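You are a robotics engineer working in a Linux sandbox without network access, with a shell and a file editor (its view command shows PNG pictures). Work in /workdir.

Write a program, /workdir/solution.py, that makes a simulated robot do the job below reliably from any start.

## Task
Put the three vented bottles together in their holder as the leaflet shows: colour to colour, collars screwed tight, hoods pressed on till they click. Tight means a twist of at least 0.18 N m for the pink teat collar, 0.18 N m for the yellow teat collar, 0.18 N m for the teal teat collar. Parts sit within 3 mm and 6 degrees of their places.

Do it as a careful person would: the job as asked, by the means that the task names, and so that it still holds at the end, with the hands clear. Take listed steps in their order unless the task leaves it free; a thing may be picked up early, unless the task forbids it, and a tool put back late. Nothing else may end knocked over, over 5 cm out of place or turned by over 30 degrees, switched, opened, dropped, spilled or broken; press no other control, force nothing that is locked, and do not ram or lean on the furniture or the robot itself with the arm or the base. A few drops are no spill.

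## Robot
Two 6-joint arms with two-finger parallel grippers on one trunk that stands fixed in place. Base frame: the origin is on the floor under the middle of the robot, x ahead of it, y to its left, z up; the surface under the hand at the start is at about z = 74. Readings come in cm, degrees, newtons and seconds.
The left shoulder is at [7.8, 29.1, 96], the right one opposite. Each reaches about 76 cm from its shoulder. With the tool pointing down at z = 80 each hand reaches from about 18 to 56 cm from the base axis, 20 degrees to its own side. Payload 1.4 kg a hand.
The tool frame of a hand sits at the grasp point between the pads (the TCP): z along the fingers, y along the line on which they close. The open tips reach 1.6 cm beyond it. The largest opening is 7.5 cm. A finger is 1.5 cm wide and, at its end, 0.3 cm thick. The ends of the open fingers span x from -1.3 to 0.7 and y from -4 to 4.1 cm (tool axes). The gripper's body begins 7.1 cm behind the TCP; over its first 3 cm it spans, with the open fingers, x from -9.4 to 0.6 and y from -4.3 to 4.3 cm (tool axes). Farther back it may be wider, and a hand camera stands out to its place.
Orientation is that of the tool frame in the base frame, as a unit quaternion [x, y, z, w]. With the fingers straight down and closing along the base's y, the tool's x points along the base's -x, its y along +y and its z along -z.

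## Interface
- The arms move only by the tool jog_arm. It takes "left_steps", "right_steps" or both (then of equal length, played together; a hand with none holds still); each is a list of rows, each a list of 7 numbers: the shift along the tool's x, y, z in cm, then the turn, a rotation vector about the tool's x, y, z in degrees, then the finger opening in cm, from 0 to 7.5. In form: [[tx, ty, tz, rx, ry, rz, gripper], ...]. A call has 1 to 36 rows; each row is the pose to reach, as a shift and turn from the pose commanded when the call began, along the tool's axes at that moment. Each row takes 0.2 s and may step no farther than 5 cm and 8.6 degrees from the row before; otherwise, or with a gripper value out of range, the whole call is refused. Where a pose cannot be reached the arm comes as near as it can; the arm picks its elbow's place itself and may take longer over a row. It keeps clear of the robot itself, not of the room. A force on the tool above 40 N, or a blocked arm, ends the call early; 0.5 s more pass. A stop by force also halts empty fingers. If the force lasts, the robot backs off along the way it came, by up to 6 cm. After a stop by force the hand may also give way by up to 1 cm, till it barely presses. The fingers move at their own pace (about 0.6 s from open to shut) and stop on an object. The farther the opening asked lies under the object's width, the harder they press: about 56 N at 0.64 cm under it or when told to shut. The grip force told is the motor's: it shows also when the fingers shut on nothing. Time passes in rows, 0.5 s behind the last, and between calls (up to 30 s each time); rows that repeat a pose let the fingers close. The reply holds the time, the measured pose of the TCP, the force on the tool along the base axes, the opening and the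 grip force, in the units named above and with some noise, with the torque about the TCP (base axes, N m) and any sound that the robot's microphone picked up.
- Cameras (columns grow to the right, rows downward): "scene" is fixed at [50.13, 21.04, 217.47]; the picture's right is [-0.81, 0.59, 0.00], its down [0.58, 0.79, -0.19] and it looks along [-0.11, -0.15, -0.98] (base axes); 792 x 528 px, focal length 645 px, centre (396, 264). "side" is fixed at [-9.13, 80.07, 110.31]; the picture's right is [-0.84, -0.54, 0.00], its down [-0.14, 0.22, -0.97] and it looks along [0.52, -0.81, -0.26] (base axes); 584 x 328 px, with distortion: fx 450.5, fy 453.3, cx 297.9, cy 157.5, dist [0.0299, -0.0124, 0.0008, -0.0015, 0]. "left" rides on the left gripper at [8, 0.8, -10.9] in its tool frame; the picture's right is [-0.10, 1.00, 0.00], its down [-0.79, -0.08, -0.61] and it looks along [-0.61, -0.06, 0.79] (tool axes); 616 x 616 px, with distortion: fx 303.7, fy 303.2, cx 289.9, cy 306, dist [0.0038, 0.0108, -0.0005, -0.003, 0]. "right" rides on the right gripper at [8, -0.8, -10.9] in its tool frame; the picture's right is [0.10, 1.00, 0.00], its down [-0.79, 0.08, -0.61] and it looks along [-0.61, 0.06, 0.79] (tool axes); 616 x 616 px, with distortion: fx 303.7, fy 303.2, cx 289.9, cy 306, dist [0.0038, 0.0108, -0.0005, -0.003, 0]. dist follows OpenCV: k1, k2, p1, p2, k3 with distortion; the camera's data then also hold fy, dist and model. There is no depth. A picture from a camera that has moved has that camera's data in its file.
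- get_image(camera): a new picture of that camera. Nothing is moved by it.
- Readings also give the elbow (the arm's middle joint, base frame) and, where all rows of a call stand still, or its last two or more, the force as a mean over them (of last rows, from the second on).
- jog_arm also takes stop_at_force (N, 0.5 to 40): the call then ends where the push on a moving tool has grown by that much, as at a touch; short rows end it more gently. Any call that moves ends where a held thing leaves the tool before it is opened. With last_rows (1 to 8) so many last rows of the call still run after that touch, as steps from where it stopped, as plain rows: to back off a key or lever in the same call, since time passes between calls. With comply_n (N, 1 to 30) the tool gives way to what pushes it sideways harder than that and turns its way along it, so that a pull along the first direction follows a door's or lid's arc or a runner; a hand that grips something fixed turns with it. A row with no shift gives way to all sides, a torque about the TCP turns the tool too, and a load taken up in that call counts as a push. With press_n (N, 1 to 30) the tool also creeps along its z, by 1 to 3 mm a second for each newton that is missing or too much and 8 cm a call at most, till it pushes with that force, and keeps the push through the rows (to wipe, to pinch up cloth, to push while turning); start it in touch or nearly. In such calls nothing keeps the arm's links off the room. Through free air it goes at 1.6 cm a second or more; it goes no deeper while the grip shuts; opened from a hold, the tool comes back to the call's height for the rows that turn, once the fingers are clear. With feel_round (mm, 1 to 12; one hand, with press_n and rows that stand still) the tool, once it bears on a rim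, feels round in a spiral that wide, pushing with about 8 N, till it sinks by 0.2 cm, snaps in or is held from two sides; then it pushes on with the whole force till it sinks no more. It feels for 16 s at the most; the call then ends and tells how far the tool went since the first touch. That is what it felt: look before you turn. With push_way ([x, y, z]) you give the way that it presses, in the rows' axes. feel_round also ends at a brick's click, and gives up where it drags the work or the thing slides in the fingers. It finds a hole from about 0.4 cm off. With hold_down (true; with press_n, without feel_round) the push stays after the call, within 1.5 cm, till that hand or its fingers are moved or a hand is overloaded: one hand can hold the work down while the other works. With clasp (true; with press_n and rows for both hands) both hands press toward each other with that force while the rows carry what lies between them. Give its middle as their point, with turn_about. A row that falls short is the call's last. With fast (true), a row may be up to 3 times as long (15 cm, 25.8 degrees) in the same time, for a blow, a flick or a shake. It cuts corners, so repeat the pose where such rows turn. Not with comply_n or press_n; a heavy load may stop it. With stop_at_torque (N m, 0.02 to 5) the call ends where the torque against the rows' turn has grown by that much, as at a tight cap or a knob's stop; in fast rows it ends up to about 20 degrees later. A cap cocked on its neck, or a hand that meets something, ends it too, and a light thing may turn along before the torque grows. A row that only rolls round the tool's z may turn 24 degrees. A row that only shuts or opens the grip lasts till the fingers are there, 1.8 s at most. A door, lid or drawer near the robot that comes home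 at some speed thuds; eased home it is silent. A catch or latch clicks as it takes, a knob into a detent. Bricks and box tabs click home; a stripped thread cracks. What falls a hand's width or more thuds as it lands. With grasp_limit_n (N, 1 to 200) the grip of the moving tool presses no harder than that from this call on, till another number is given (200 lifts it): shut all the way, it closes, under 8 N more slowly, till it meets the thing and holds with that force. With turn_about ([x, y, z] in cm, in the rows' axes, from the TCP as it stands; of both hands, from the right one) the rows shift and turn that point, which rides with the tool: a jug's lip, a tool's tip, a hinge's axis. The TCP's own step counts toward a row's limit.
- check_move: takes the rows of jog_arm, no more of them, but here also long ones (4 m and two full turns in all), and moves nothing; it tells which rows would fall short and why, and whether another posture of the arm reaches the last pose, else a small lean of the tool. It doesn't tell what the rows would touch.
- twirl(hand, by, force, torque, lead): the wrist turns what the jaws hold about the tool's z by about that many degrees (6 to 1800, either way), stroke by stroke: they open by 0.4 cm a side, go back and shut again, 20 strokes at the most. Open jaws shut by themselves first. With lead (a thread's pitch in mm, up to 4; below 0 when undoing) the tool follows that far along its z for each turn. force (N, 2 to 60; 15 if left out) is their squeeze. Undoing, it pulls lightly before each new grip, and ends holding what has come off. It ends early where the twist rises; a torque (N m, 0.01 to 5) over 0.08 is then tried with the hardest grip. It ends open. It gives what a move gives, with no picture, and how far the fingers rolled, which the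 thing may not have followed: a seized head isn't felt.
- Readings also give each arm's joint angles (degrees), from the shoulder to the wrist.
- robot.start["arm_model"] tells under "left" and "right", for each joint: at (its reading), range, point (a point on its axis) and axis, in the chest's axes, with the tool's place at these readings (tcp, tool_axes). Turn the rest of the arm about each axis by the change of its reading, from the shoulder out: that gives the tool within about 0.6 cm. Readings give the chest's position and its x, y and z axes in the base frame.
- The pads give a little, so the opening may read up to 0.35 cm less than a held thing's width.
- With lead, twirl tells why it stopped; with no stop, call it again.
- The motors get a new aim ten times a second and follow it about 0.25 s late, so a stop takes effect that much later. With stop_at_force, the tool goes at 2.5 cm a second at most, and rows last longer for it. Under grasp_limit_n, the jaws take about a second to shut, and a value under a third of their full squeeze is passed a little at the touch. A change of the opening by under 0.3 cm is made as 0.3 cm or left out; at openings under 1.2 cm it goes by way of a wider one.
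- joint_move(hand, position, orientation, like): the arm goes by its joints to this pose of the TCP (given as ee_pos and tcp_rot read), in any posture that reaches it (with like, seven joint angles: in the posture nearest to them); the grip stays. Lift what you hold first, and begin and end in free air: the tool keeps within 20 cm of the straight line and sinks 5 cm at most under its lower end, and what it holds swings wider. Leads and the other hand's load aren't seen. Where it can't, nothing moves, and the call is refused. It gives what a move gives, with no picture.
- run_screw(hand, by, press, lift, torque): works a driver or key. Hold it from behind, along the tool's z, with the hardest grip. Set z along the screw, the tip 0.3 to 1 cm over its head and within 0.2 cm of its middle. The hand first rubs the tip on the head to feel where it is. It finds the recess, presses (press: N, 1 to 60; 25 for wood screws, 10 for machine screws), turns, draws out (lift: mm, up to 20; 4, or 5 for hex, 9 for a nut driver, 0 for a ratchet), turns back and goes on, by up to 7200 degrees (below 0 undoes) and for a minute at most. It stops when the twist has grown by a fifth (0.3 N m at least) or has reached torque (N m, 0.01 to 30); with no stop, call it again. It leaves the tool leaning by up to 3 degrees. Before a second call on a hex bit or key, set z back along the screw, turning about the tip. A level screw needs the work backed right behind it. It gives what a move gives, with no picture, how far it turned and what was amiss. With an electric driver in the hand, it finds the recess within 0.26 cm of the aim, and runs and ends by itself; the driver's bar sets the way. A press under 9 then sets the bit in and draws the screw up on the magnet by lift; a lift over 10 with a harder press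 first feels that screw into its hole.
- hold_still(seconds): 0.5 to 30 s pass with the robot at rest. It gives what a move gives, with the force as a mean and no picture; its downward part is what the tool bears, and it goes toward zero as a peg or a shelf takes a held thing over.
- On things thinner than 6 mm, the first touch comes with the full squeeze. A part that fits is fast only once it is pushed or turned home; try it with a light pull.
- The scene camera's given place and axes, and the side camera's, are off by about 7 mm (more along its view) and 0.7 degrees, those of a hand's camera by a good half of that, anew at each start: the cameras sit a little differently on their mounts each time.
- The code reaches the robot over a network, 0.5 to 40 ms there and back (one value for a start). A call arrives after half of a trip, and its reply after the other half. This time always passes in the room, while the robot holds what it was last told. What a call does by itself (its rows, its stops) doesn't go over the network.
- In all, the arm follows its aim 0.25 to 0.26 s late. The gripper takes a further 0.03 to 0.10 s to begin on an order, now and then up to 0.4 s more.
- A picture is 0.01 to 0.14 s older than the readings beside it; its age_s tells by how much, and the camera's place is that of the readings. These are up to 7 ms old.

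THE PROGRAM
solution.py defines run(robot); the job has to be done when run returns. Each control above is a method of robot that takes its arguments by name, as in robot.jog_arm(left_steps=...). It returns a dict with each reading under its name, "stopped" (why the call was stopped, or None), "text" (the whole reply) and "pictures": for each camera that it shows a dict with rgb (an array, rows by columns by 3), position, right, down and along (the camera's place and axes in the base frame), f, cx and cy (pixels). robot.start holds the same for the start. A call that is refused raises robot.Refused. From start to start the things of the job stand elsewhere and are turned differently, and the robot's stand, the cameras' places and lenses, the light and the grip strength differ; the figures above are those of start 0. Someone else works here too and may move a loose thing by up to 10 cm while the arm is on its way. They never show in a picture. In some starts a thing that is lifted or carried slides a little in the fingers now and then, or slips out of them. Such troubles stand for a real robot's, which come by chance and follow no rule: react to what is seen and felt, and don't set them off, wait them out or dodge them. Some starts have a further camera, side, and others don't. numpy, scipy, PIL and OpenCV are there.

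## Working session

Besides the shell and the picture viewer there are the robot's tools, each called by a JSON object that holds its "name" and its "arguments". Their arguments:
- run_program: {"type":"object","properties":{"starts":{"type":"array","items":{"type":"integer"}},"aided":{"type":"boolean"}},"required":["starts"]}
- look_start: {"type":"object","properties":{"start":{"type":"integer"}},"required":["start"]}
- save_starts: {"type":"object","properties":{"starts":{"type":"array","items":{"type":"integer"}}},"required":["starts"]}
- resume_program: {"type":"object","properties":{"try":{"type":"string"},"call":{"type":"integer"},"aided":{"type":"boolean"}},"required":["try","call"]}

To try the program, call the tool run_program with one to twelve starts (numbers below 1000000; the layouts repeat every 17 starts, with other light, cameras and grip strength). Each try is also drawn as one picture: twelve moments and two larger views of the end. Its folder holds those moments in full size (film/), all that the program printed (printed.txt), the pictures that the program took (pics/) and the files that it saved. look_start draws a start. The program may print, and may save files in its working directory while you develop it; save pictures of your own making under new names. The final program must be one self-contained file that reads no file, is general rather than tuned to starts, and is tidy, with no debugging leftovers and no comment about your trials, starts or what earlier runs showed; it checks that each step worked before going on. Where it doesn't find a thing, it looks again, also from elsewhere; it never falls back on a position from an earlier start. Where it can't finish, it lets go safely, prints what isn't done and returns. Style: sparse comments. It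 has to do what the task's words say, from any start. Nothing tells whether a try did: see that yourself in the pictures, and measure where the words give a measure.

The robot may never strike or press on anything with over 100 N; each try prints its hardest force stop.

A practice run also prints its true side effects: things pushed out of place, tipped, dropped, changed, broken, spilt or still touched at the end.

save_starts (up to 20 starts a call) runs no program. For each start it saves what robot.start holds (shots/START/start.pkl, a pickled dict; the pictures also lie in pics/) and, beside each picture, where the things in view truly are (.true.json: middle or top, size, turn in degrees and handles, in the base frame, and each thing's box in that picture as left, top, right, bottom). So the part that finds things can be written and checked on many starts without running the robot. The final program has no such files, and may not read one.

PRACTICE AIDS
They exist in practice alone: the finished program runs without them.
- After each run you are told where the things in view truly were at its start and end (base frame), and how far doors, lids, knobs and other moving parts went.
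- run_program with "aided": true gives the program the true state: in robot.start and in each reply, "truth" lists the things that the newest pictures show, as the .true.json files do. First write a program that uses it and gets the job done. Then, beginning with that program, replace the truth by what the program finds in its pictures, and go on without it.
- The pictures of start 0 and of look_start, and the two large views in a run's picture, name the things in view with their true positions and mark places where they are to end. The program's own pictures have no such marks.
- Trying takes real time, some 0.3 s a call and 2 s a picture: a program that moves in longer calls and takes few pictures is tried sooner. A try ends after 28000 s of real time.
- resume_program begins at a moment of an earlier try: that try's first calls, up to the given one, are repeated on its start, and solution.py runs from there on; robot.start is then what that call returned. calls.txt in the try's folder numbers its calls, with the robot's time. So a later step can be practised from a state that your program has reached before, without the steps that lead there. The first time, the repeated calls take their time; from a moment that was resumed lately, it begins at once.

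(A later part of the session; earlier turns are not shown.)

```bash
cd /workdir/dev && ls -la && cat mk.sh && cat p1_geom.py p2_view.py p3_holder.py
```

```text
total 140
drwxr-xr-x 3 agent agent  4096 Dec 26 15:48 .
drwxr-xr-x 9 agent agent  4096 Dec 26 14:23 ..
-rw-r--r-- 1 agent agent  5358 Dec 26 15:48 dbg.py
-rw-r--r-- 1 agent agent  2459 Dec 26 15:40 load.py
-rw-r--r-- 1 agent agent    37 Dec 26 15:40 main.py
-rwxr-xr-x 1 agent agent   478 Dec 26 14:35 mk.sh
-rw-r--r-- 1 agent agent   778 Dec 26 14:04 mont.py
-rw-r--r-- 1 agent agent   457 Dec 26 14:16 mount.pkl
drwxr-xr-x 2 agent agent  4096 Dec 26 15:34 old
-rw-r--r-- 1 agent agent  1390 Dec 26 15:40 p1_geom.py
-rw-r--r-- 1 agent agent  6821 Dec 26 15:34 p2_view.py
-rw-r--r-- 1 agent agent  3988 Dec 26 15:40 p3_holder.py
-rw-r--r-- 1 agent agent 10697 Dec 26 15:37 p4_arm.py
-rw-r--r-- 1 agent agent  8533 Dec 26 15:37 p5_rig.py
-rw-r--r-- 1 agent agent 12222 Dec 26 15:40 p6_parts.py
-rw-r--r-- 1 agent agent 12733 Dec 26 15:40 p7_scene.py
-rw-r--r-- 1 agent agent 14999 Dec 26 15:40 p8_job.py
-rw-r--r-- 1 agent agent   854 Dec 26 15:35 t_det.py
-rw-r--r-- 1 agent agent  1136 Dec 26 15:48 t_held.py
-rw-r--r-- 1 agent agent  1512 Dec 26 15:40 t_plan.py
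-rw-r--r-- 1 agent agent   446 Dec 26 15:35 t_show.py
#!/bin/sh
# mk.sh exp.py [run mark]
cd /workdir/dev; cat p[0-9]_*.py dbg.py $1 > ../solution.py
if [ -n "$2" ]; then python3 - $2 $3 >> ../solution.py <<'EOP'
import sys,glob,pickle,zlib,base64
d=glob.glob(f'/workdir/runs/{sys.argv[1]}_*')[0]; n,s=pickle.load(open(d+'/log.pkl','rb'))['marks'][sys.argv[2]]
print(f"\nSTATE={base64.b64encode(zlib.compress(s)).decode()!r}\nFIRST={n}"); print('resume',d,'call',n,file=sys.stderr)
EOP
fi
python3 -m py_compile ../solution.py; date
"""Assembles three vented baby bottles in their holder: bottles, vent tubes, collars, hoods."""
import copy
import itertools
from typing import NamedTuple

import cv2
import numpy as np
from scipy.ndimage import gaussian_filter1d
from scipy.optimize import least_squares
from scipy.spatial.transform import Rotation

TABLE = 74.0
COLOURS = ("pink", "yellow", "teal")
UP = np.array([0.0, 0.0, 1.0])
OPEN = 7.5


class Trouble(Exception):
    """A step did not work out."""


def rot(vector):
    return cv2.Rodrigues(np.radians(np.asarray(vector, float)))[0]


def rotvec(matrix):
    return Rotation.from_matrix(matrix).as_rotvec(degrees=True)


def unit(vector):
    return vector / np.linalg.norm(vector, axis=-1, keepdims=True)


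def wrap(angle):
    return (angle + 180.0) % 360.0 - 180.0


def bearing(vector):
    return float(np.degrees(np.arctan2(vector[1], vector[0])))


def attitude(heading, lean):
    """Tool pointing down with level jaws, its tip leaning towards the heading."""
    return rot([0, 0, heading]) @ rot([0, -lean, 0]) @ np.diag([-1.0, 1.0, -1.0])


def heading_of(axes):
    return bearing(axes[:, 1]) - 90.0


def upright(axis):
    """The smallest turn that takes the vertical to this axis."""
    return rot(unit(np.array([-axis[1], axis[0] + 1e-12, 0])) * tilt_of(axis))


def tilt_of(axis):
    return float(np.degrees(np.arccos(np.clip(axis[2], -1, 1))))


# ---------------------------------------------------------------- pictures

def ramp(value, low, high):
    return np.clip((value - low) / (high - low), 0, 1)


class View:
    """One picture, with its colour maps and the pose of its camera."""

    def __init__(self, picture):
        self.rgb = cv2.GaussianBlur(picture["rgb"].astype(np.float32), (0, 0), 0.6)
        self.size = np.array(self.rgb.shape[1::-1])
        self.position = np.array(picture["position"], float)
        axes = np.array([picture["right"], picture["down"], picture["along"]], float).T
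        self.axes = Rotation.from_matrix(axes).as_matrix()
        self.focal = np.array([picture["f"], picture.get("fy", picture["f"])], float)
        self.centre = np.array([picture["cx"], picture["cy"]], float)
        self.dist = np.array(picture.get("dist", [0] * 5), float)
        self.hidden = np.zeros(self.rgb.shape[:2], np.float32)
        hsv = cv2.cvtColor(cv2.GaussianBlur(self.rgb, (0, 0), 0.7) / 255, cv2.COLOR_RGB2HSV)
        hue, sat, val = hsv[..., 0], hsv[..., 1], hsv[..., 2]
        red = wrap(hue)
        lit = ramp(val, 0.06, 0.12)
        yellowness = (np.minimum(red, 50) - 30) / 10 + (sat - 0.6) / 0.2
        self.maps = {
            "pink": ramp(red, -50, -40) * ramp(red, 14, 6) * ramp(sat, 0.16, 0.28) * lit,
            "yellow": ramp(yellowness, 1.0, 1.6) * ramp(red, 30, 34) * ramp(red, 70, 60) * lit,
            "teal": ramp(hue, 110, 140) * ramp(hue, 192, 186) * ramp(sat, 0.2, 0.35) * lit,
            "blue": ramp(hue, 184, 192) * ramp(hue, 235, 225) * ramp(sat, 0.2, 0.35) * lit,
            "pale": ramp(sat, 0.45, 0.33) * ramp(val, 0.2, 0.3),
            "wood": ramp(red, 12, 18) * ramp(red, 46, 42) * ramp(sat, 0.25, 0.35),
        }

    def project(self, points, position=None, axes=None):
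        local = (points - (self.position if position is None else position)) @ (self.axes if axes is None else axes)
        depth = np.maximum(local[..., 2], 0.5)
        x, y = np.clip(local[..., 0] / depth, -3, 3), np.clip(local[..., 1] / depth, -3, 3)
        r, (k1, k2, p1, p2, k3) = x * x + y * y, self.dist
        gain = 1 + r * (k1 + r * (k2 + r * k3))
        bent = np.stack([x * gain + 2 * p1 * x * y + p2 * (r + 2 * x * x),
                         y * gain + p1 * (r + 2 * y * y) + 2 * p2 * x * y], -1)
        return bent * self.focal + self.centre

    def ground(self, pixel, height):
        """Where the ray through a pixel comes down to this height, or None."""
        ray = self.axes @ np.r_[(pixel - self.centre) / self.focal, 1]
        return self.position + ray * (height - self.position[2]) / ray[2] if unit(ray)[2] < -0.2 else None

    def sample(self, image, pixels):
        grid = pixels.reshape(-1, pixels.shape[-2], 2).astype(np.float32)
        values = cv2.remap(image, grid, None, cv2.INTER_LINEAR, borderMode=cv2.BORDER_REPLICATE)
        return values.reshape(pixels.shape[:-1] + image.shape[2:])

    def visible(self, pixels):
        inside = ((pixels > 3) & (pixels < self.size - 4)).all(-1)
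        return inside & (self.sample(self.hidden, pixels) < 0.01)

    def edges(self, pixels, normals, colour, reach):
        """Offset along each outward normal to where the colour ends, and the strength of that edge."""
        steps = np.arange(-reach - 2.5, reach + 2.51, 0.25)
        line = pixels[:, None] + steps[None, :, None] * normals[:, None]
        slope = np.linalg.norm(gaussian_filter1d(self.sample(self.rgb, line), 2.5, axis=1, order=1), axis=2) * 4
        score = slope[:, 10:-10]
        if colour:
            share = self.sample(self.maps[colour], line)
            score = score * np.clip(share[:, :-20] - share[:, 20:], 0, 1) ** 0.5
        steps = steps[10:-10]
        best = (score * np.exp(-0.5 * (steps / reach) ** 2)).argmax(1)
        rows = np.arange(len(best))
        for _ in range(4):
            near = np.clip(best[:, None] + [0, -1, 1], 0, len(steps) - 1)
            best = near[rows, slope[rows[:, None], near + 10].argmax(1)]
        before, peak, after = (slope[rows, best + 10 + k] for k in (-1, 0, 1))
        fine = np.clip(0.5 * (before - after) / np.minimum(before - 2 * peak + after, -1e-6), -0.5, 0.5)
        strength = np.where((best > 0) & (best < len(steps) - 1), score[rows, best], 0)
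        return steps[best] + 0.25 * fine, strength


def circle(radius, height, angles):
    return np.stack([radius * np.cos(angles), radius * np.sin(angles), np.full(len(angles), height)], -1)


def fit_outline(view, outline, place, start, spread, reaches):
    """Fits the pose parameters of a model to the edges in a picture.

    outline(x) lists (points, tangents, outward directions, colour) in the model's frame, and
    place(x, points) gives their pixels. Returns the parameters, their covariance, the share of
    the visible outline that lies on edges, and the share that is visible.
    """
    x, spread = np.array(start, float), np.array(spread, float)
    information, matched, shown = np.diag(spread ** -2), 0.0, 0.0
    for reach in reaches:
        points, targets, normals, found, seen = [], [], [], [], []
        for where, tangent, outward, colour in outline(x):
            pixels = place(x, where)
            along = place(x, where + 0.01 * tangent) - pixels
            normal = unit(along[:, ::-1] * [1, -1] + 1e-12)
            normal *= np.where(((place(x, where + 0.01 * outward) - pixels) * normal).sum(1) < 0, -1, 1)[:, None]
            offset, strength = view.edges(pixels, normal, colour, reach)
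            target = pixels + offset[:, None] * normal
            clear = view.visible(pixels) & view.visible(target)
            points.append(where)
            targets.append(target)
            normals.append(normal)
            seen.append(clear)
            found.append(clear & (strength > 3) & (colour is not None or reach < 5))
        points, targets, normals, found, seen = map(np.concatenate, (points, targets, normals, found, seen))
        if found.sum() < 10:
            return x, np.diag(spread ** 2), 0.0, seen.mean()
        points, targets, normals = points[found], targets[found], normals[found]

        def misfit(trial):
            return ((place(trial, points) - targets) * normals).sum(1)

        slopes = np.stack([(misfit(x + 1e-3 * step) - misfit(x)) / 1e-3 for step in np.eye(len(x))], 1)
        for _ in range(6):
            miss = misfit(x)
            weight = 1 / (1 + (miss / max(0.5, reach / 4)) ** 2) / max(1.0, reach / 3) ** 2
            information = slopes.T @ (slopes * weight[:, None]) + np.diag(spread ** -2)
            x = x - np.linalg.solve(information, slopes.T @ (weight * miss) + (x - start) / spread ** 2)
        matched, shown = (np.abs(misfit(x)) < 1.2).sum() / seen.sum(), seen.mean()
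    return x, np.linalg.inv(information), matched, shown


# ---------------------------------------------------------------- the holder

HOLDER_TOP = TABLE + 3.7
HOLE_AT = dict(zip(COLOURS, (-8.0, 0.0, 8.0)))
RING = (2.82, 3.43)


def holder_outline():
    angles = np.radians(np.arange(0, 360, 6))
    radial, tangent = circle(1, 0, angles), circle(1, 0, angles + np.pi / 2)
    outline = [(circle(radius, 0, angles) + [at, 0, 0], tangent, side * radial, colour)
               for colour, at in HOLE_AT.items() for radius, side in zip(RING, (-1, 1))]
    for half, along, across, count in ((11.5, [1, 0, 0], [0, 4.0, 0], 30), (3.5, [0, 1, 0], [12.0, 0, 0], 12)):
        run = np.linspace(-half, half, count)[:, None] * along
        for side in (-1, 1):
            out = np.tile(side * np.array(across), (count, 1))
            outline.append((run + out, np.tile(along, (count, 1)), out, None))
    return outline


HOLDER_OUTLINE = holder_outline()


def on_holder(holder, points):
    """Base coordinates of points given from the middle of the holder's top; holder is (x, y, yaw)."""
    return np.asarray(points, float) @ rot([0, 0, holder[2]]).T + [holder[0], holder[1], HOLDER_TOP]


def fit_holder(view, guess, reaches, needed):
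    """Refines the holder's pose; the quality suffers if less than the needed share of it is in sight."""
    holder, _, matched, shown = fit_outline(view, lambda x: HOLDER_OUTLINE, lambda x, p: view.project(on_holder(x, p)),
                                            guess, [3, 3, 15], reaches)
    return holder, matched * min(1, shown / needed)


def find_holder(view):
    """Looks for the three coloured rings in a row, anywhere on the table."""
    cell = 0.25
    xs, ys = np.arange(15, 75, cell), np.arange(-40, 40, cell)
    grid = np.stack([*np.meshgrid(xs, ys, indexing="ij"), np.full((len(xs), len(ys)), HOLDER_TOP)], -1)
    pixels = view.project(grid)
    radius = np.hypot(*np.mgrid[-18:19, -18:19]) * cell
    ring, beside = np.abs(radius - 3.1) < 0.35, (np.abs(radius - 4.1) < 0.3) | (np.abs(radius - 2.0) < 0.3)
    kernel = (ring / ring.sum() - beside / beside.sum()).astype(np.float32)
    rings = {c: cv2.dilate(cv2.filter2D(view.sample(view.maps[c], pixels), -1, kernel), np.ones((3, 3)))
             for c in COLOURS}
    trials = []
    for yaw in range(-180, 180, 2):
        total = 0
        for colour, at in HOLE_AT.items():
            shift = np.round(-at / cell * rot([0, 0, yaw])[:2, 0]).astype(int)
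            total = total + np.sqrt(np.maximum(np.roll(rings[colour], shift, (0, 1)), 0))
        i, j = np.unravel_index(total.argmax(), total.shape)
        trials.append((total[i, j], xs[i], ys[j], yaw))
    holder, quality = fit_holder(view, max(trials)[1:], (4, 3, 2), 0.4)
    return holder if quality > 0.45 else None


def camera_from_holder(view, holder, slack):
    """The camera's true pose from the holder's outline; slack is how far off its aim may be, in degrees."""
    angles = np.radians(np.arange(0, 360, 12))
    rings = {c: on_holder(holder, circle(3.12, 0, angles) + [at, 0, 0]) for c, at in HOLE_AT.items()}
    soft = {c: cv2.GaussianBlur(view.maps[c], (0, 0), 1.5) - cv2.GaussianBlur(view.maps[c], (0, 0), 8) for c in COLOURS}
    aims = [[a, b, 0] for a in np.arange(-slack, slack + 0.1, 0.6) for b in np.arange(-slack, slack + 0.1, 0.6)]
    scores = [sum(view.sample(soft[c], view.project(rings[c], axes=view.axes @ rot(aim))).sum() for c in COLOURS)
              for aim in aims]
    aimed = view.axes @ rot(aims[int(np.argmax(scores))])
    middle = on_holder(holder, [0, 0, 0])

    def pose(x):
        return middle + rot(x[3:]) @ (view.position - middle) + x[:3], rot(x[3:]) @ aimed

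    x, cover, matched, shown = fit_outline(view, lambda x: HOLDER_OUTLINE,
                                           lambda x, p: view.project(on_holder(holder, p), *pose(x)),
                                           np.zeros(6), [3, 3, 3, 8, 8, 8], (14, 10, 7, 4, 3, 2, 2))
    return (*pose(x), cover) if matched > 0.6 and shown > 0.55 else None
```

```bash
cd /workdir/dev && cat p4_arm.py p5_rig.py
```

```text
# ---------------------------------------------------------------- the arms

JOINTS = [0, 1, 3, 4, 5, 6]
PIVOT = np.array([40.0, 0.0, 80.0])
# Joint zeros, shift and turn of the arm's foot, sag of the three lifting joints, camera mount.
ERROR_SPREAD = np.array([2, 2.5, 2.5, 5, 3, 3] + [2.5, 2.5, 1.5, 1.5, 1.5, 2.5] + [0.6] * 3 + [0.06] * 3 + [0.15] * 3)
STIFFNESS = np.array([80, 80, 80, 10, 10, 10.0])
FINGER_BACK = np.array([[0.6, 0.32], [0, 0.42], [-0.6, 0.52], [-1.2, 0.61], [-2, 0.9], [-5, 2.11]])


def finger_outline(width):
    """Outer front edge and inner rear edge of each finger, in the tool frame."""
    outline = []
    for side in (-1, 1):
        def outer(z):
            return np.stack([0.62 - 0.016 * z, side * (width / 2 + np.interp(-z, -FINGER_BACK[:, 0], FINGER_BACK[:, 1])), z], 1)

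        def inner(z):
            return np.stack([np.interp(-z, [-0.3, 0.5, 3.5], [-1.41, -2.18, -4.71]), side * (width / 2 - 0.056 - 0.05 * z), z], 1)

        for edge, z, out in ((outer, np.linspace(0.5, -4.9, 28), side), (inner, np.linspace(0.2, -3.4, 20), -side)):
            outline.append((edge(z), edge(z - 0.05) - edge(z + 0.05), np.tile([0, out, 0], (len(z), 1)), "finger"))
    return outline


class Arm:
    """Kinematics of one arm, as its motors tell them and as they truly are."""

    def __init__(self, name, start):
        model, chest = start["arm_model"][name], np.array(start["chest position"])
        self.name = name
        self.side = 1 if name == "left" else -1
        self.zero = np.array(model["at"], float)[JOINTS]
        self.limits = np.array(model["range"], float)[JOINTS]
        self.points = np.array(model["point"], float)[JOINTS] + chest
        self.directions = unit(np.array(model["axis"], float)[JOINTS])
        self.tip = np.array(model["tcp"]) + chest
        self.tip_axes = Rotation.from_matrix(np.array(model["tool_axes"]).T).as_matrix()
        self.error = np.zeros(len(ERROR_SPREAD))
        self.width = OPEN
        self.held = self.hold = None
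        self.parked = self.adrift = False
        self.update(start)
        self.aim = self.goal = self.joints
        self.drag, self.sag, self.trim = np.zeros((3, 6))
        self.friction = np.array([0.22, 0.78, 0.58, 0.43, 0.45, 0.44])
        view = View(start["pictures"][name])
        position, axes = self.chain(self.joints)[:2]
        self.mount = axes.T @ (view.position - position), axes.T @ view.axes
        self.given_mount = self.mount

    def update(self, reply):
        self.read = (np.array(reply[self.name + "_ee_pos"], float),
                     Rotation.from_quat(reply[self.name + "_tcp_rot"]).as_matrix())
        angles = np.array(reply[self.name + "_joint angles"], float)[JOINTS]
        position, _, points, directions = self.chain(angles)
        slopes = np.radians(np.cross(directions, position - points).T)
        self.joints = angles + slopes.T @ np.linalg.solve(slopes @ slopes.T + 0.04 * np.eye(3), self.read[0] - position)
        self.opening = float(reply[self.name + "_width"])
        self.squeeze = float(reply[self.name + "_grasp_force"])
        self.force = np.array(reply[self.name + "_ft_force"], float)
        self.torque = np.array(reply[self.name + "_wrist_torque"], float)
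        if self.held:
            position, axes = self.tool()
            self.held.foot, self.held.axis = position + axes @ self.hold[0], axes @ self.hold[1]

    def learn(self, steps):
        """Adapts the friction and sag of the joints to where a free move, ending in these steps, came to rest."""
        lag = np.clip(self.goal - self.joints, -1, 1) * (steps * self.drag > 1.5) * (np.abs(self.drag) > 0.99)
        self.friction = np.clip(self.friction + 0.12 * lag * self.drag, 0.1, 2.5)
        self.sag = self.sag + 0.08 * lag

    def take(self, part, foot, axis):
        """Notes that this part, now at this pose, rides with the tool."""
        position, axes = self.tool()
        self.held, self.hold = part, (axes.T @ (foot - position), axes.T @ axis)
        part.foot, part.axis = foot, axis

    def carrying(self, foot, heading):
        """The tool pose that stands the held part upright on this point."""
        axes = attitude(heading, 25)
        axes = upright(axes @ self.hold[1]).T @ axes
        return foot - axes @ self.hold[0], axes

    def chain(self, joints):
        axes, shift, points, directions = np.eye(3), np.zeros(3), [], []
        for point, direction, angle in zip(self.points, self.directions, joints - self.zero):
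            points.append(axes @ point + shift)
            directions.append(axes @ direction)
            axes = axes @ rot(direction * angle)
            shift = points[-1] - axes @ point
        return axes @ self.tip + shift, axes @ self.tip_axes, np.array(points), np.array(directions)

    def true_chain(self, joints, error=None):
        error = self.error if error is None else error
        upper, fore, hand = np.radians(np.cumsum(joints[1:4]))
        loads = np.array([np.sin(upper) + np.sin(fore), np.sin(fore), np.sin(hand)])
        position, axes, points, directions = self.chain(joints + error[:6] + np.r_[0, error[12:15] * loads, 0, 0])
        turn = rot(error[9:12])
        shift = PIVOT - turn @ PIVOT + error[6:9]
        return turn @ position + shift, turn @ axes, points @ turn.T + shift, directions @ turn.T

    def give(self, joints, push):
        """How far the joints yield, in degrees, when the fingertips push with this force."""
        position, axes, points, directions = self.true_chain(joints)
        return np.degrees(np.cross(directions, position + axes[:, 2] - points) @ push / 100 / STIFFNESS)

    def tool(self, joints=None, error=None):
        return self.true_chain(self.joints if joints is None else joints, error)[:2]

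    def camera(self, joints=None, error=None):
        error = self.error if error is None else error
        position, axes = self.tool(joints, error)
        return position + axes @ (self.mount[0] + error[15:18]), axes @ rot(error[18:21]) @ self.mount[1]

    def mark(self, view):
        """Gives a picture of this hand its true pose, and masks what the gripper hides."""
        half, shapes = self.opening / 2, [[[0.8, -6.5, -6.3], [0.8, 6.5, -6.3], [0.8, 6.5, -11], [0.8, -6.5, -11]]]
        for side in (-1, 1):
            tip = [[0.65, -0.1, 1.7], [-0.7, -0.1, 1.7], [0.65, 0.35, 1.7], [-1.5, -0.1, 0.3]]
            for shape in (tip + [[-2.5, -0.1, -1.2], [0.7, 0.65, -1.2]],
                          [[0.7, 0.65, -1.2], [-1.5, -0.1, 0.3], [-7, -0.1, -6.3], [0.75, -0.1, -7],
                           [0.75, 2.45, -7], [0.7, 2.45, -5.6]]):
                shapes.append((np.array(shape) + [0, half, 0]) * [1, side, 1])
        for shape in shapes:
            pixels = view.project(np.array(shape), *self.mount)
            cv2.fillConvexPoly(view.hidden, cv2.convexHull(np.round(pixels).astype(np.int32)), 1)
        view.hidden = cv2.dilate(view.hidden, np.ones((5, 5)))
        view.position, view.axes = self.camera()

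    def azimuth(self, position):
        return bearing(position - self.points[0])

    def distance(self, position):
        return np.linalg.norm((position - self.points[0])[:2])

    def solve(self, position, axes, guess=None, margin=3.0):
        """Joint readings at which the tool truly has this pose, or None."""
        if guess is None:
            azimuth = self.azimuth(position)
            guess = [-self.side * azimuth, 25, 90, 65 - tilt_of(-axes[:, 2]), 90,
                     self.side * wrap(heading_of(axes) - azimuth)]
        joints = np.array(guess, float)
        for _ in range(30):
            at, facing, points, directions = self.true_chain(joints)
            miss = np.r_[position - at, 20 * cv2.Rodrigues(axes @ facing.T)[0].ravel()]
            if np.abs(miss).max() < 0.003:
                free = min((joints - self.limits[:, 0]).min(), (self.limits[:, 1] - joints).min())
                return joints if free > margin and joints[2] > 25 else None
            slopes = np.vstack([np.cross(directions, at - points).T, 20 * directions.T])
            step = np.degrees(np.linalg.solve(slopes.T @ slopes + 0.3 * np.eye(6), slopes.T @ miss))
            joints += step * min(1, 25 / np.abs(step).max())
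            joints[2] = max(joints[2], 15)
        return None

    def fit_mount(self, views):
        """Finds how the camera sits on the hand from the open fingers in its pictures."""
        blend = View({"rgb": np.mean([view.rgb for view in views], 0), "position": self.given_mount[0],
                      **dict(zip(("right", "down", "along"), self.given_mount[1].T)),
                      "f": views[0].focal[0], "fy": views[0].focal[1], "dist": views[0].dist,
                      "cx": views[0].centre[0], "cy": views[0].centre[1]})
        level = np.log(cv2.GaussianBlur(2.5 * blend.rgb.max(2) - 1.5 * blend.rgb.min(2), (0, 0), 0.7) + 20)
        blend.maps["finger"] = -level
        outline = finger_outline(OPEN)
        points, outward = (np.concatenate([part[k] for part in outline]) for k in (0, 2))
        rise = cv2.Sobel(cv2.GaussianBlur(level, (0, 0), 2), -1, 1, 0)
        shifts = np.stack(np.meshgrid(*[np.arange(-1.3, 1.31, 0.13)] * 3), -1).reshape(-1, 3)
        scores = (blend.sample(rise, blend.project(points[None] - shifts[:, None])) * outward[:, 1]).sum(1)

        def pose(x):
            return blend.position + x[:3], rot(x[3:]) @ blend.axes

        x, _, matched, _ = fit_outline(blend, lambda x: outline, lambda x, p: blend.project(p, *pose(x)),
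                                       np.r_[shifts[scores.argmax()], 0, 0, 0], [0.5] * 3 + [0.25] * 3, (5, 3, 2, 2))
        if matched < 0.5:
            raise Trouble(f"the {self.name} camera does not show its fingers clearly")
        self.mount = pose(x)

    def fit_error(self, sights, middle):
        """Fits the arm's errors to camera poses measured on the holder; returns each sight's misfit."""
        play = np.diag([0.06] * 3 + [0.12] * 3) ** 2
        scales = [np.linalg.inv(np.linalg.cholesky(4 * cover + play)) for *_, cover in sights]

        def misfit(scaled):
            rows = []
            for (joints, position, axes, _), scale in zip(sights, scales):
                at, facing = self.camera(joints, scaled * ERROR_SPREAD)
                turn = axes @ facing.T
                rows.append(scale @ np.r_[position - middle - turn @ (at - middle), rotvec(turn)])
            return np.r_[np.ravel(rows), scaled]

        result = least_squares(misfit, self.error / ERROR_SPREAD, max_nfev=8)
        self.error = result.x * ERROR_SPREAD
        return np.linalg.norm(result.fun[:-len(ERROR_SPREAD)].reshape(-1, 6), axis=1)


# ---------------------------------------------------------------- moving and looking

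class Rig:
    def __init__(self, robot):
        self.robot = robot
        self.left, self.right = Arm("left", robot.start), Arm("right", robot.start)
        self.arms = (self.left, self.right)
        self.holder = None
        self.heard = ""

    def call(self, tool, **arguments):
        reply = getattr(self.robot, tool)(**arguments)
        for arm in self.arms:
            arm.update(reply)
        self.heard += " ".join(line for line in reply["text"].splitlines() if "heard" in line)
        return reply

    def rows(self, arm, aims):
        origin, facing = arm.chain(arm.aim)[:2]
        poses = [arm.chain(aim)[:2] for aim in aims]
        return [[*map(float, facing.T @ (at - origin)), *map(float, rotvec(facing.T @ axes)), float(arm.width)]
                for at, axes in poses]

    def play(self, arm, goals, pushes=0.0):
        """Moves through joint angles, leading each joint by its friction and by what it yields to a push."""
        aims, last = [], arm.aim
        arm.parked = False
        for goal, push in zip(goals, np.broadcast_to(pushes, len(goals))):
            arm.drag, arm.goal = np.clip(arm.drag + (goal - arm.goal) / 0.25, -1, 1), goal
            aim = goal + arm.drag * arm.friction + arm.sag + arm.trim + arm.give(goal, -push * UP)
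            (p0, r0), (p1, r1) = arm.chain(last)[:2], arm.chain(aim)[:2]
            count = int(max(np.linalg.norm(p1 - p0) / 4.8, np.linalg.norm(rotvec(r0.T @ r1)) / 8.3)) + 1
            aims += [last + (aim - last) * k / count for k in range(1, count + 1)]
            last = aim
        for first in range(0, len(aims), 36):
            chunk = aims[first:first + 36]
            reply = self.call("jog_arm", **{arm.name + "_steps": self.rows(arm, chunk)})
            arm.aim = chunk[-1]
            if reply["stopped"] or "out of reach" in reply["text"]:
                arm.aim = arm.goal = arm.joints
                arm.adrift = True
                raise Trouble(f"the {arm.name} hand stopped short: {reply['stopped'] or 'out of reach'}")
        if arm.held and arm.opening < arm.held.kind.width / 2:
            raise Trouble(f"the {arm.held} has slipped out")

    def settle(self, arm, position, axes, tolerance=0.1):
        """Comes down on a pose, and again until friction lets the tool rest close to it."""
        goal, high = arm.solve(position, axes, margin=0.5), arm.solve(position + 0.3 * UP, axes, margin=0.5)
        if goal is None or high is None:
            raise Trouble(f"the {arm.name} hand cannot reach {np.round(position)}")
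        back = np.where(goal - high < -0.03, -1, 1) * np.clip(5 * np.abs(goal - high), 0.8, 4)
        for _ in range(5):
            self.play(arm, [goal - back * share for share in (1, 1, 0.6, 0.25, 0, 0)])
            note('      settle', arm.tool()[0] - position, arm.trim)  #D
            if np.linalg.norm((arm.tool()[0] - position) * [1, 1, 0.4]) < tolerance:
                break
            arm.trim = arm.trim + 0.6 * np.clip(goal - arm.joints, -1, 1)

    def resync(self, arm, position, axes):
        """Goes to a nearby pose in free air by a call that needs no knowledge of the present command."""
        goal = arm.solve(position, axes, arm.joints, margin=0.5)
        at, facing = arm.chain(goal)[:2]
        self.call("joint_move", hand=arm.name, position=at.tolist(), like=np.insert(goal, 2, 0).tolist(),
                  orientation=Rotation.from_matrix(facing).as_quat().tolist())
        arm.aim = arm.goal = goal
        arm.drag, arm.adrift = np.zeros(6), False

    def route(self, arm, start, position, axes, step=3.5, turn=6.5):
        """Joint angles along a way that swings round the shoulder from these joint angles to a pose."""
        goal = arm.solve(position, axes, margin=0.5)
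        if goal is None:
            raise Trouble(f"the {arm.name} hand cannot reach {np.round(position)}")
        ends, tilts = [], []
        for at, facing in (arm.tool(start), (position, axes)):
            azimuth = arm.azimuth(at)
            heading = azimuth + wrap(heading_of(facing) - azimuth)
            ends.append(np.array([azimuth, arm.distance(at), at[2], heading]))
            tilts.append(rot([0, 0, -heading]) @ facing)
        change, tilt = ends[1] - ends[0], rotvec(tilts[1] @ tilts[0].T)
        length = np.linalg.norm([np.radians(change[0]) * max(ends[0][1], ends[1][1]), *change[1:3]])
        count = int(1.25 * max(length / step, np.hypot(change[3], np.linalg.norm(tilt)) / turn)) + 1
        path, joints = [], start
        for k in range(1, count):
            share = k / count - 0.25 * np.sin(2 * np.pi * k / count) / (2 * np.pi)
            azimuth, radius, height, heading = ends[0] + share * change
            at = np.r_[arm.points[0][:2] + radius * rot([0, 0, azimuth])[:2, 0], height]
            found = arm.solve(at, rot([0, 0, heading]) @ rot(share * tilt) @ tilts[0], joints, margin=0.5)
            joints = joints + (goal - joints) / (count - k + 1) if found is None else found
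            path.append(joints)
        return path + [goal]

    def follow(self, arm, path):
        """A long move through free air."""
        steps = path[-1] - ([arm.goal] + path)[-min(4, len(path) + 1)]
        arm.trim = np.zeros(6)
        self.play(arm, path + path[-1:])
        arm.learn(steps)

    def move(self, arm, position, axes):
        self.follow(arm, self.route(arm, arm.goal, np.asarray(position, float), axes))

    def creep(self, arm, position, axes, step=1.0, push=0.0):
        """A short, slow move that may end in a downward push."""
        path = self.route(arm, arm.goal, position, axes, step, 3 * step)
        self.play(arm, path + path[-1:] * 2, [0] * len(path) + [push] * 2)

    def rise(self, arm, height, step=1.5):
        """Goes straight up, as far as the arm can."""
        position, axes = arm.tool(arm.goal)
        for lift in np.arange(height, 0, -0.5):
            if arm.solve(position + lift * UP, axes, arm.goal, margin=0.5) is not None:
                return self.creep(arm, position + lift * UP, axes, step)

    def grip(self, arm, width, force=200):
        arm.width = width
        self.call("jog_arm", **{arm.name + "_steps": [[0, 0, 0, 0, 0, 0, float(width)]] * 2}, grasp_limit_n=force)

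    def look(self, arm):
        view = View(self.robot.get_image(camera=arm.name)["pictures"][arm.name])
        arm.mark(view)
        return view

    def overview(self):
        return View(self.robot.get_image(camera="scene")["pictures"]["scene"])

    def viewpoint(self, arm, target, height, offset, lean, angle):
        """A tool pose at this height from which the camera sees the target at this angle beyond the tool's z."""
        heading = arm.azimuth(target) + offset
        axes = attitude(heading, lean)
        lens = axes @ arm.mount[0]
        back = (height + lens[2] - target[2]) * np.tan(np.radians(lean + angle))
        position = np.r_[target[:2] - back * rot([0, 0, heading])[:2, 0] - lens[:2], height]
        return position, axes

    def calibrate(self, arm):
        """Learns the arm's errors from views of the holder in varied postures."""
        middle = on_holder(self.holder, [0, 0, 0])
        shots = []
        for height, offset, lean, angle in ((97, 0, 12, 22), (93, 0, 30, 10), (92, 45, 22, 15), (92, 75, 8, 18),
                                            (90, 0, 12, 20), (92, -75, 8, 18), (92, -45, 22, 15), (90, 0, 42, 12),
                                            (96, 0, 22, 22)):
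            for extra in (0, 6, 12):
                position, axes = self.viewpoint(arm, middle, height, offset, lean + extra, angle)
                if arm.solve(position, axes, margin=7) is not None:
                    self.move(arm, position, axes)
                    shots.append((self.look(arm), arm.joints))
                    break
        arm.fit_mount([view for view, _ in shots])
        sights, misfits = [], []
        for view, joints in shots + shots:
            view.position, view.axes = arm.camera(joints)
            seen = camera_from_holder(view, self.holder, 3 if sights else 11)
            if seen:
                sights = [sight for sight in sights if sight[0] is not joints] + [(joints, *seen)]
                misfits = arm.fit_error(sights, middle)
        note(arm.name, 'calibration', len(shots), misfits, arm.error, arm.mount[0] - arm.given_mount[0])  #D
        return len(misfits) >= 5 and np.median(misfits) < 4 and misfits.max() < 10
```

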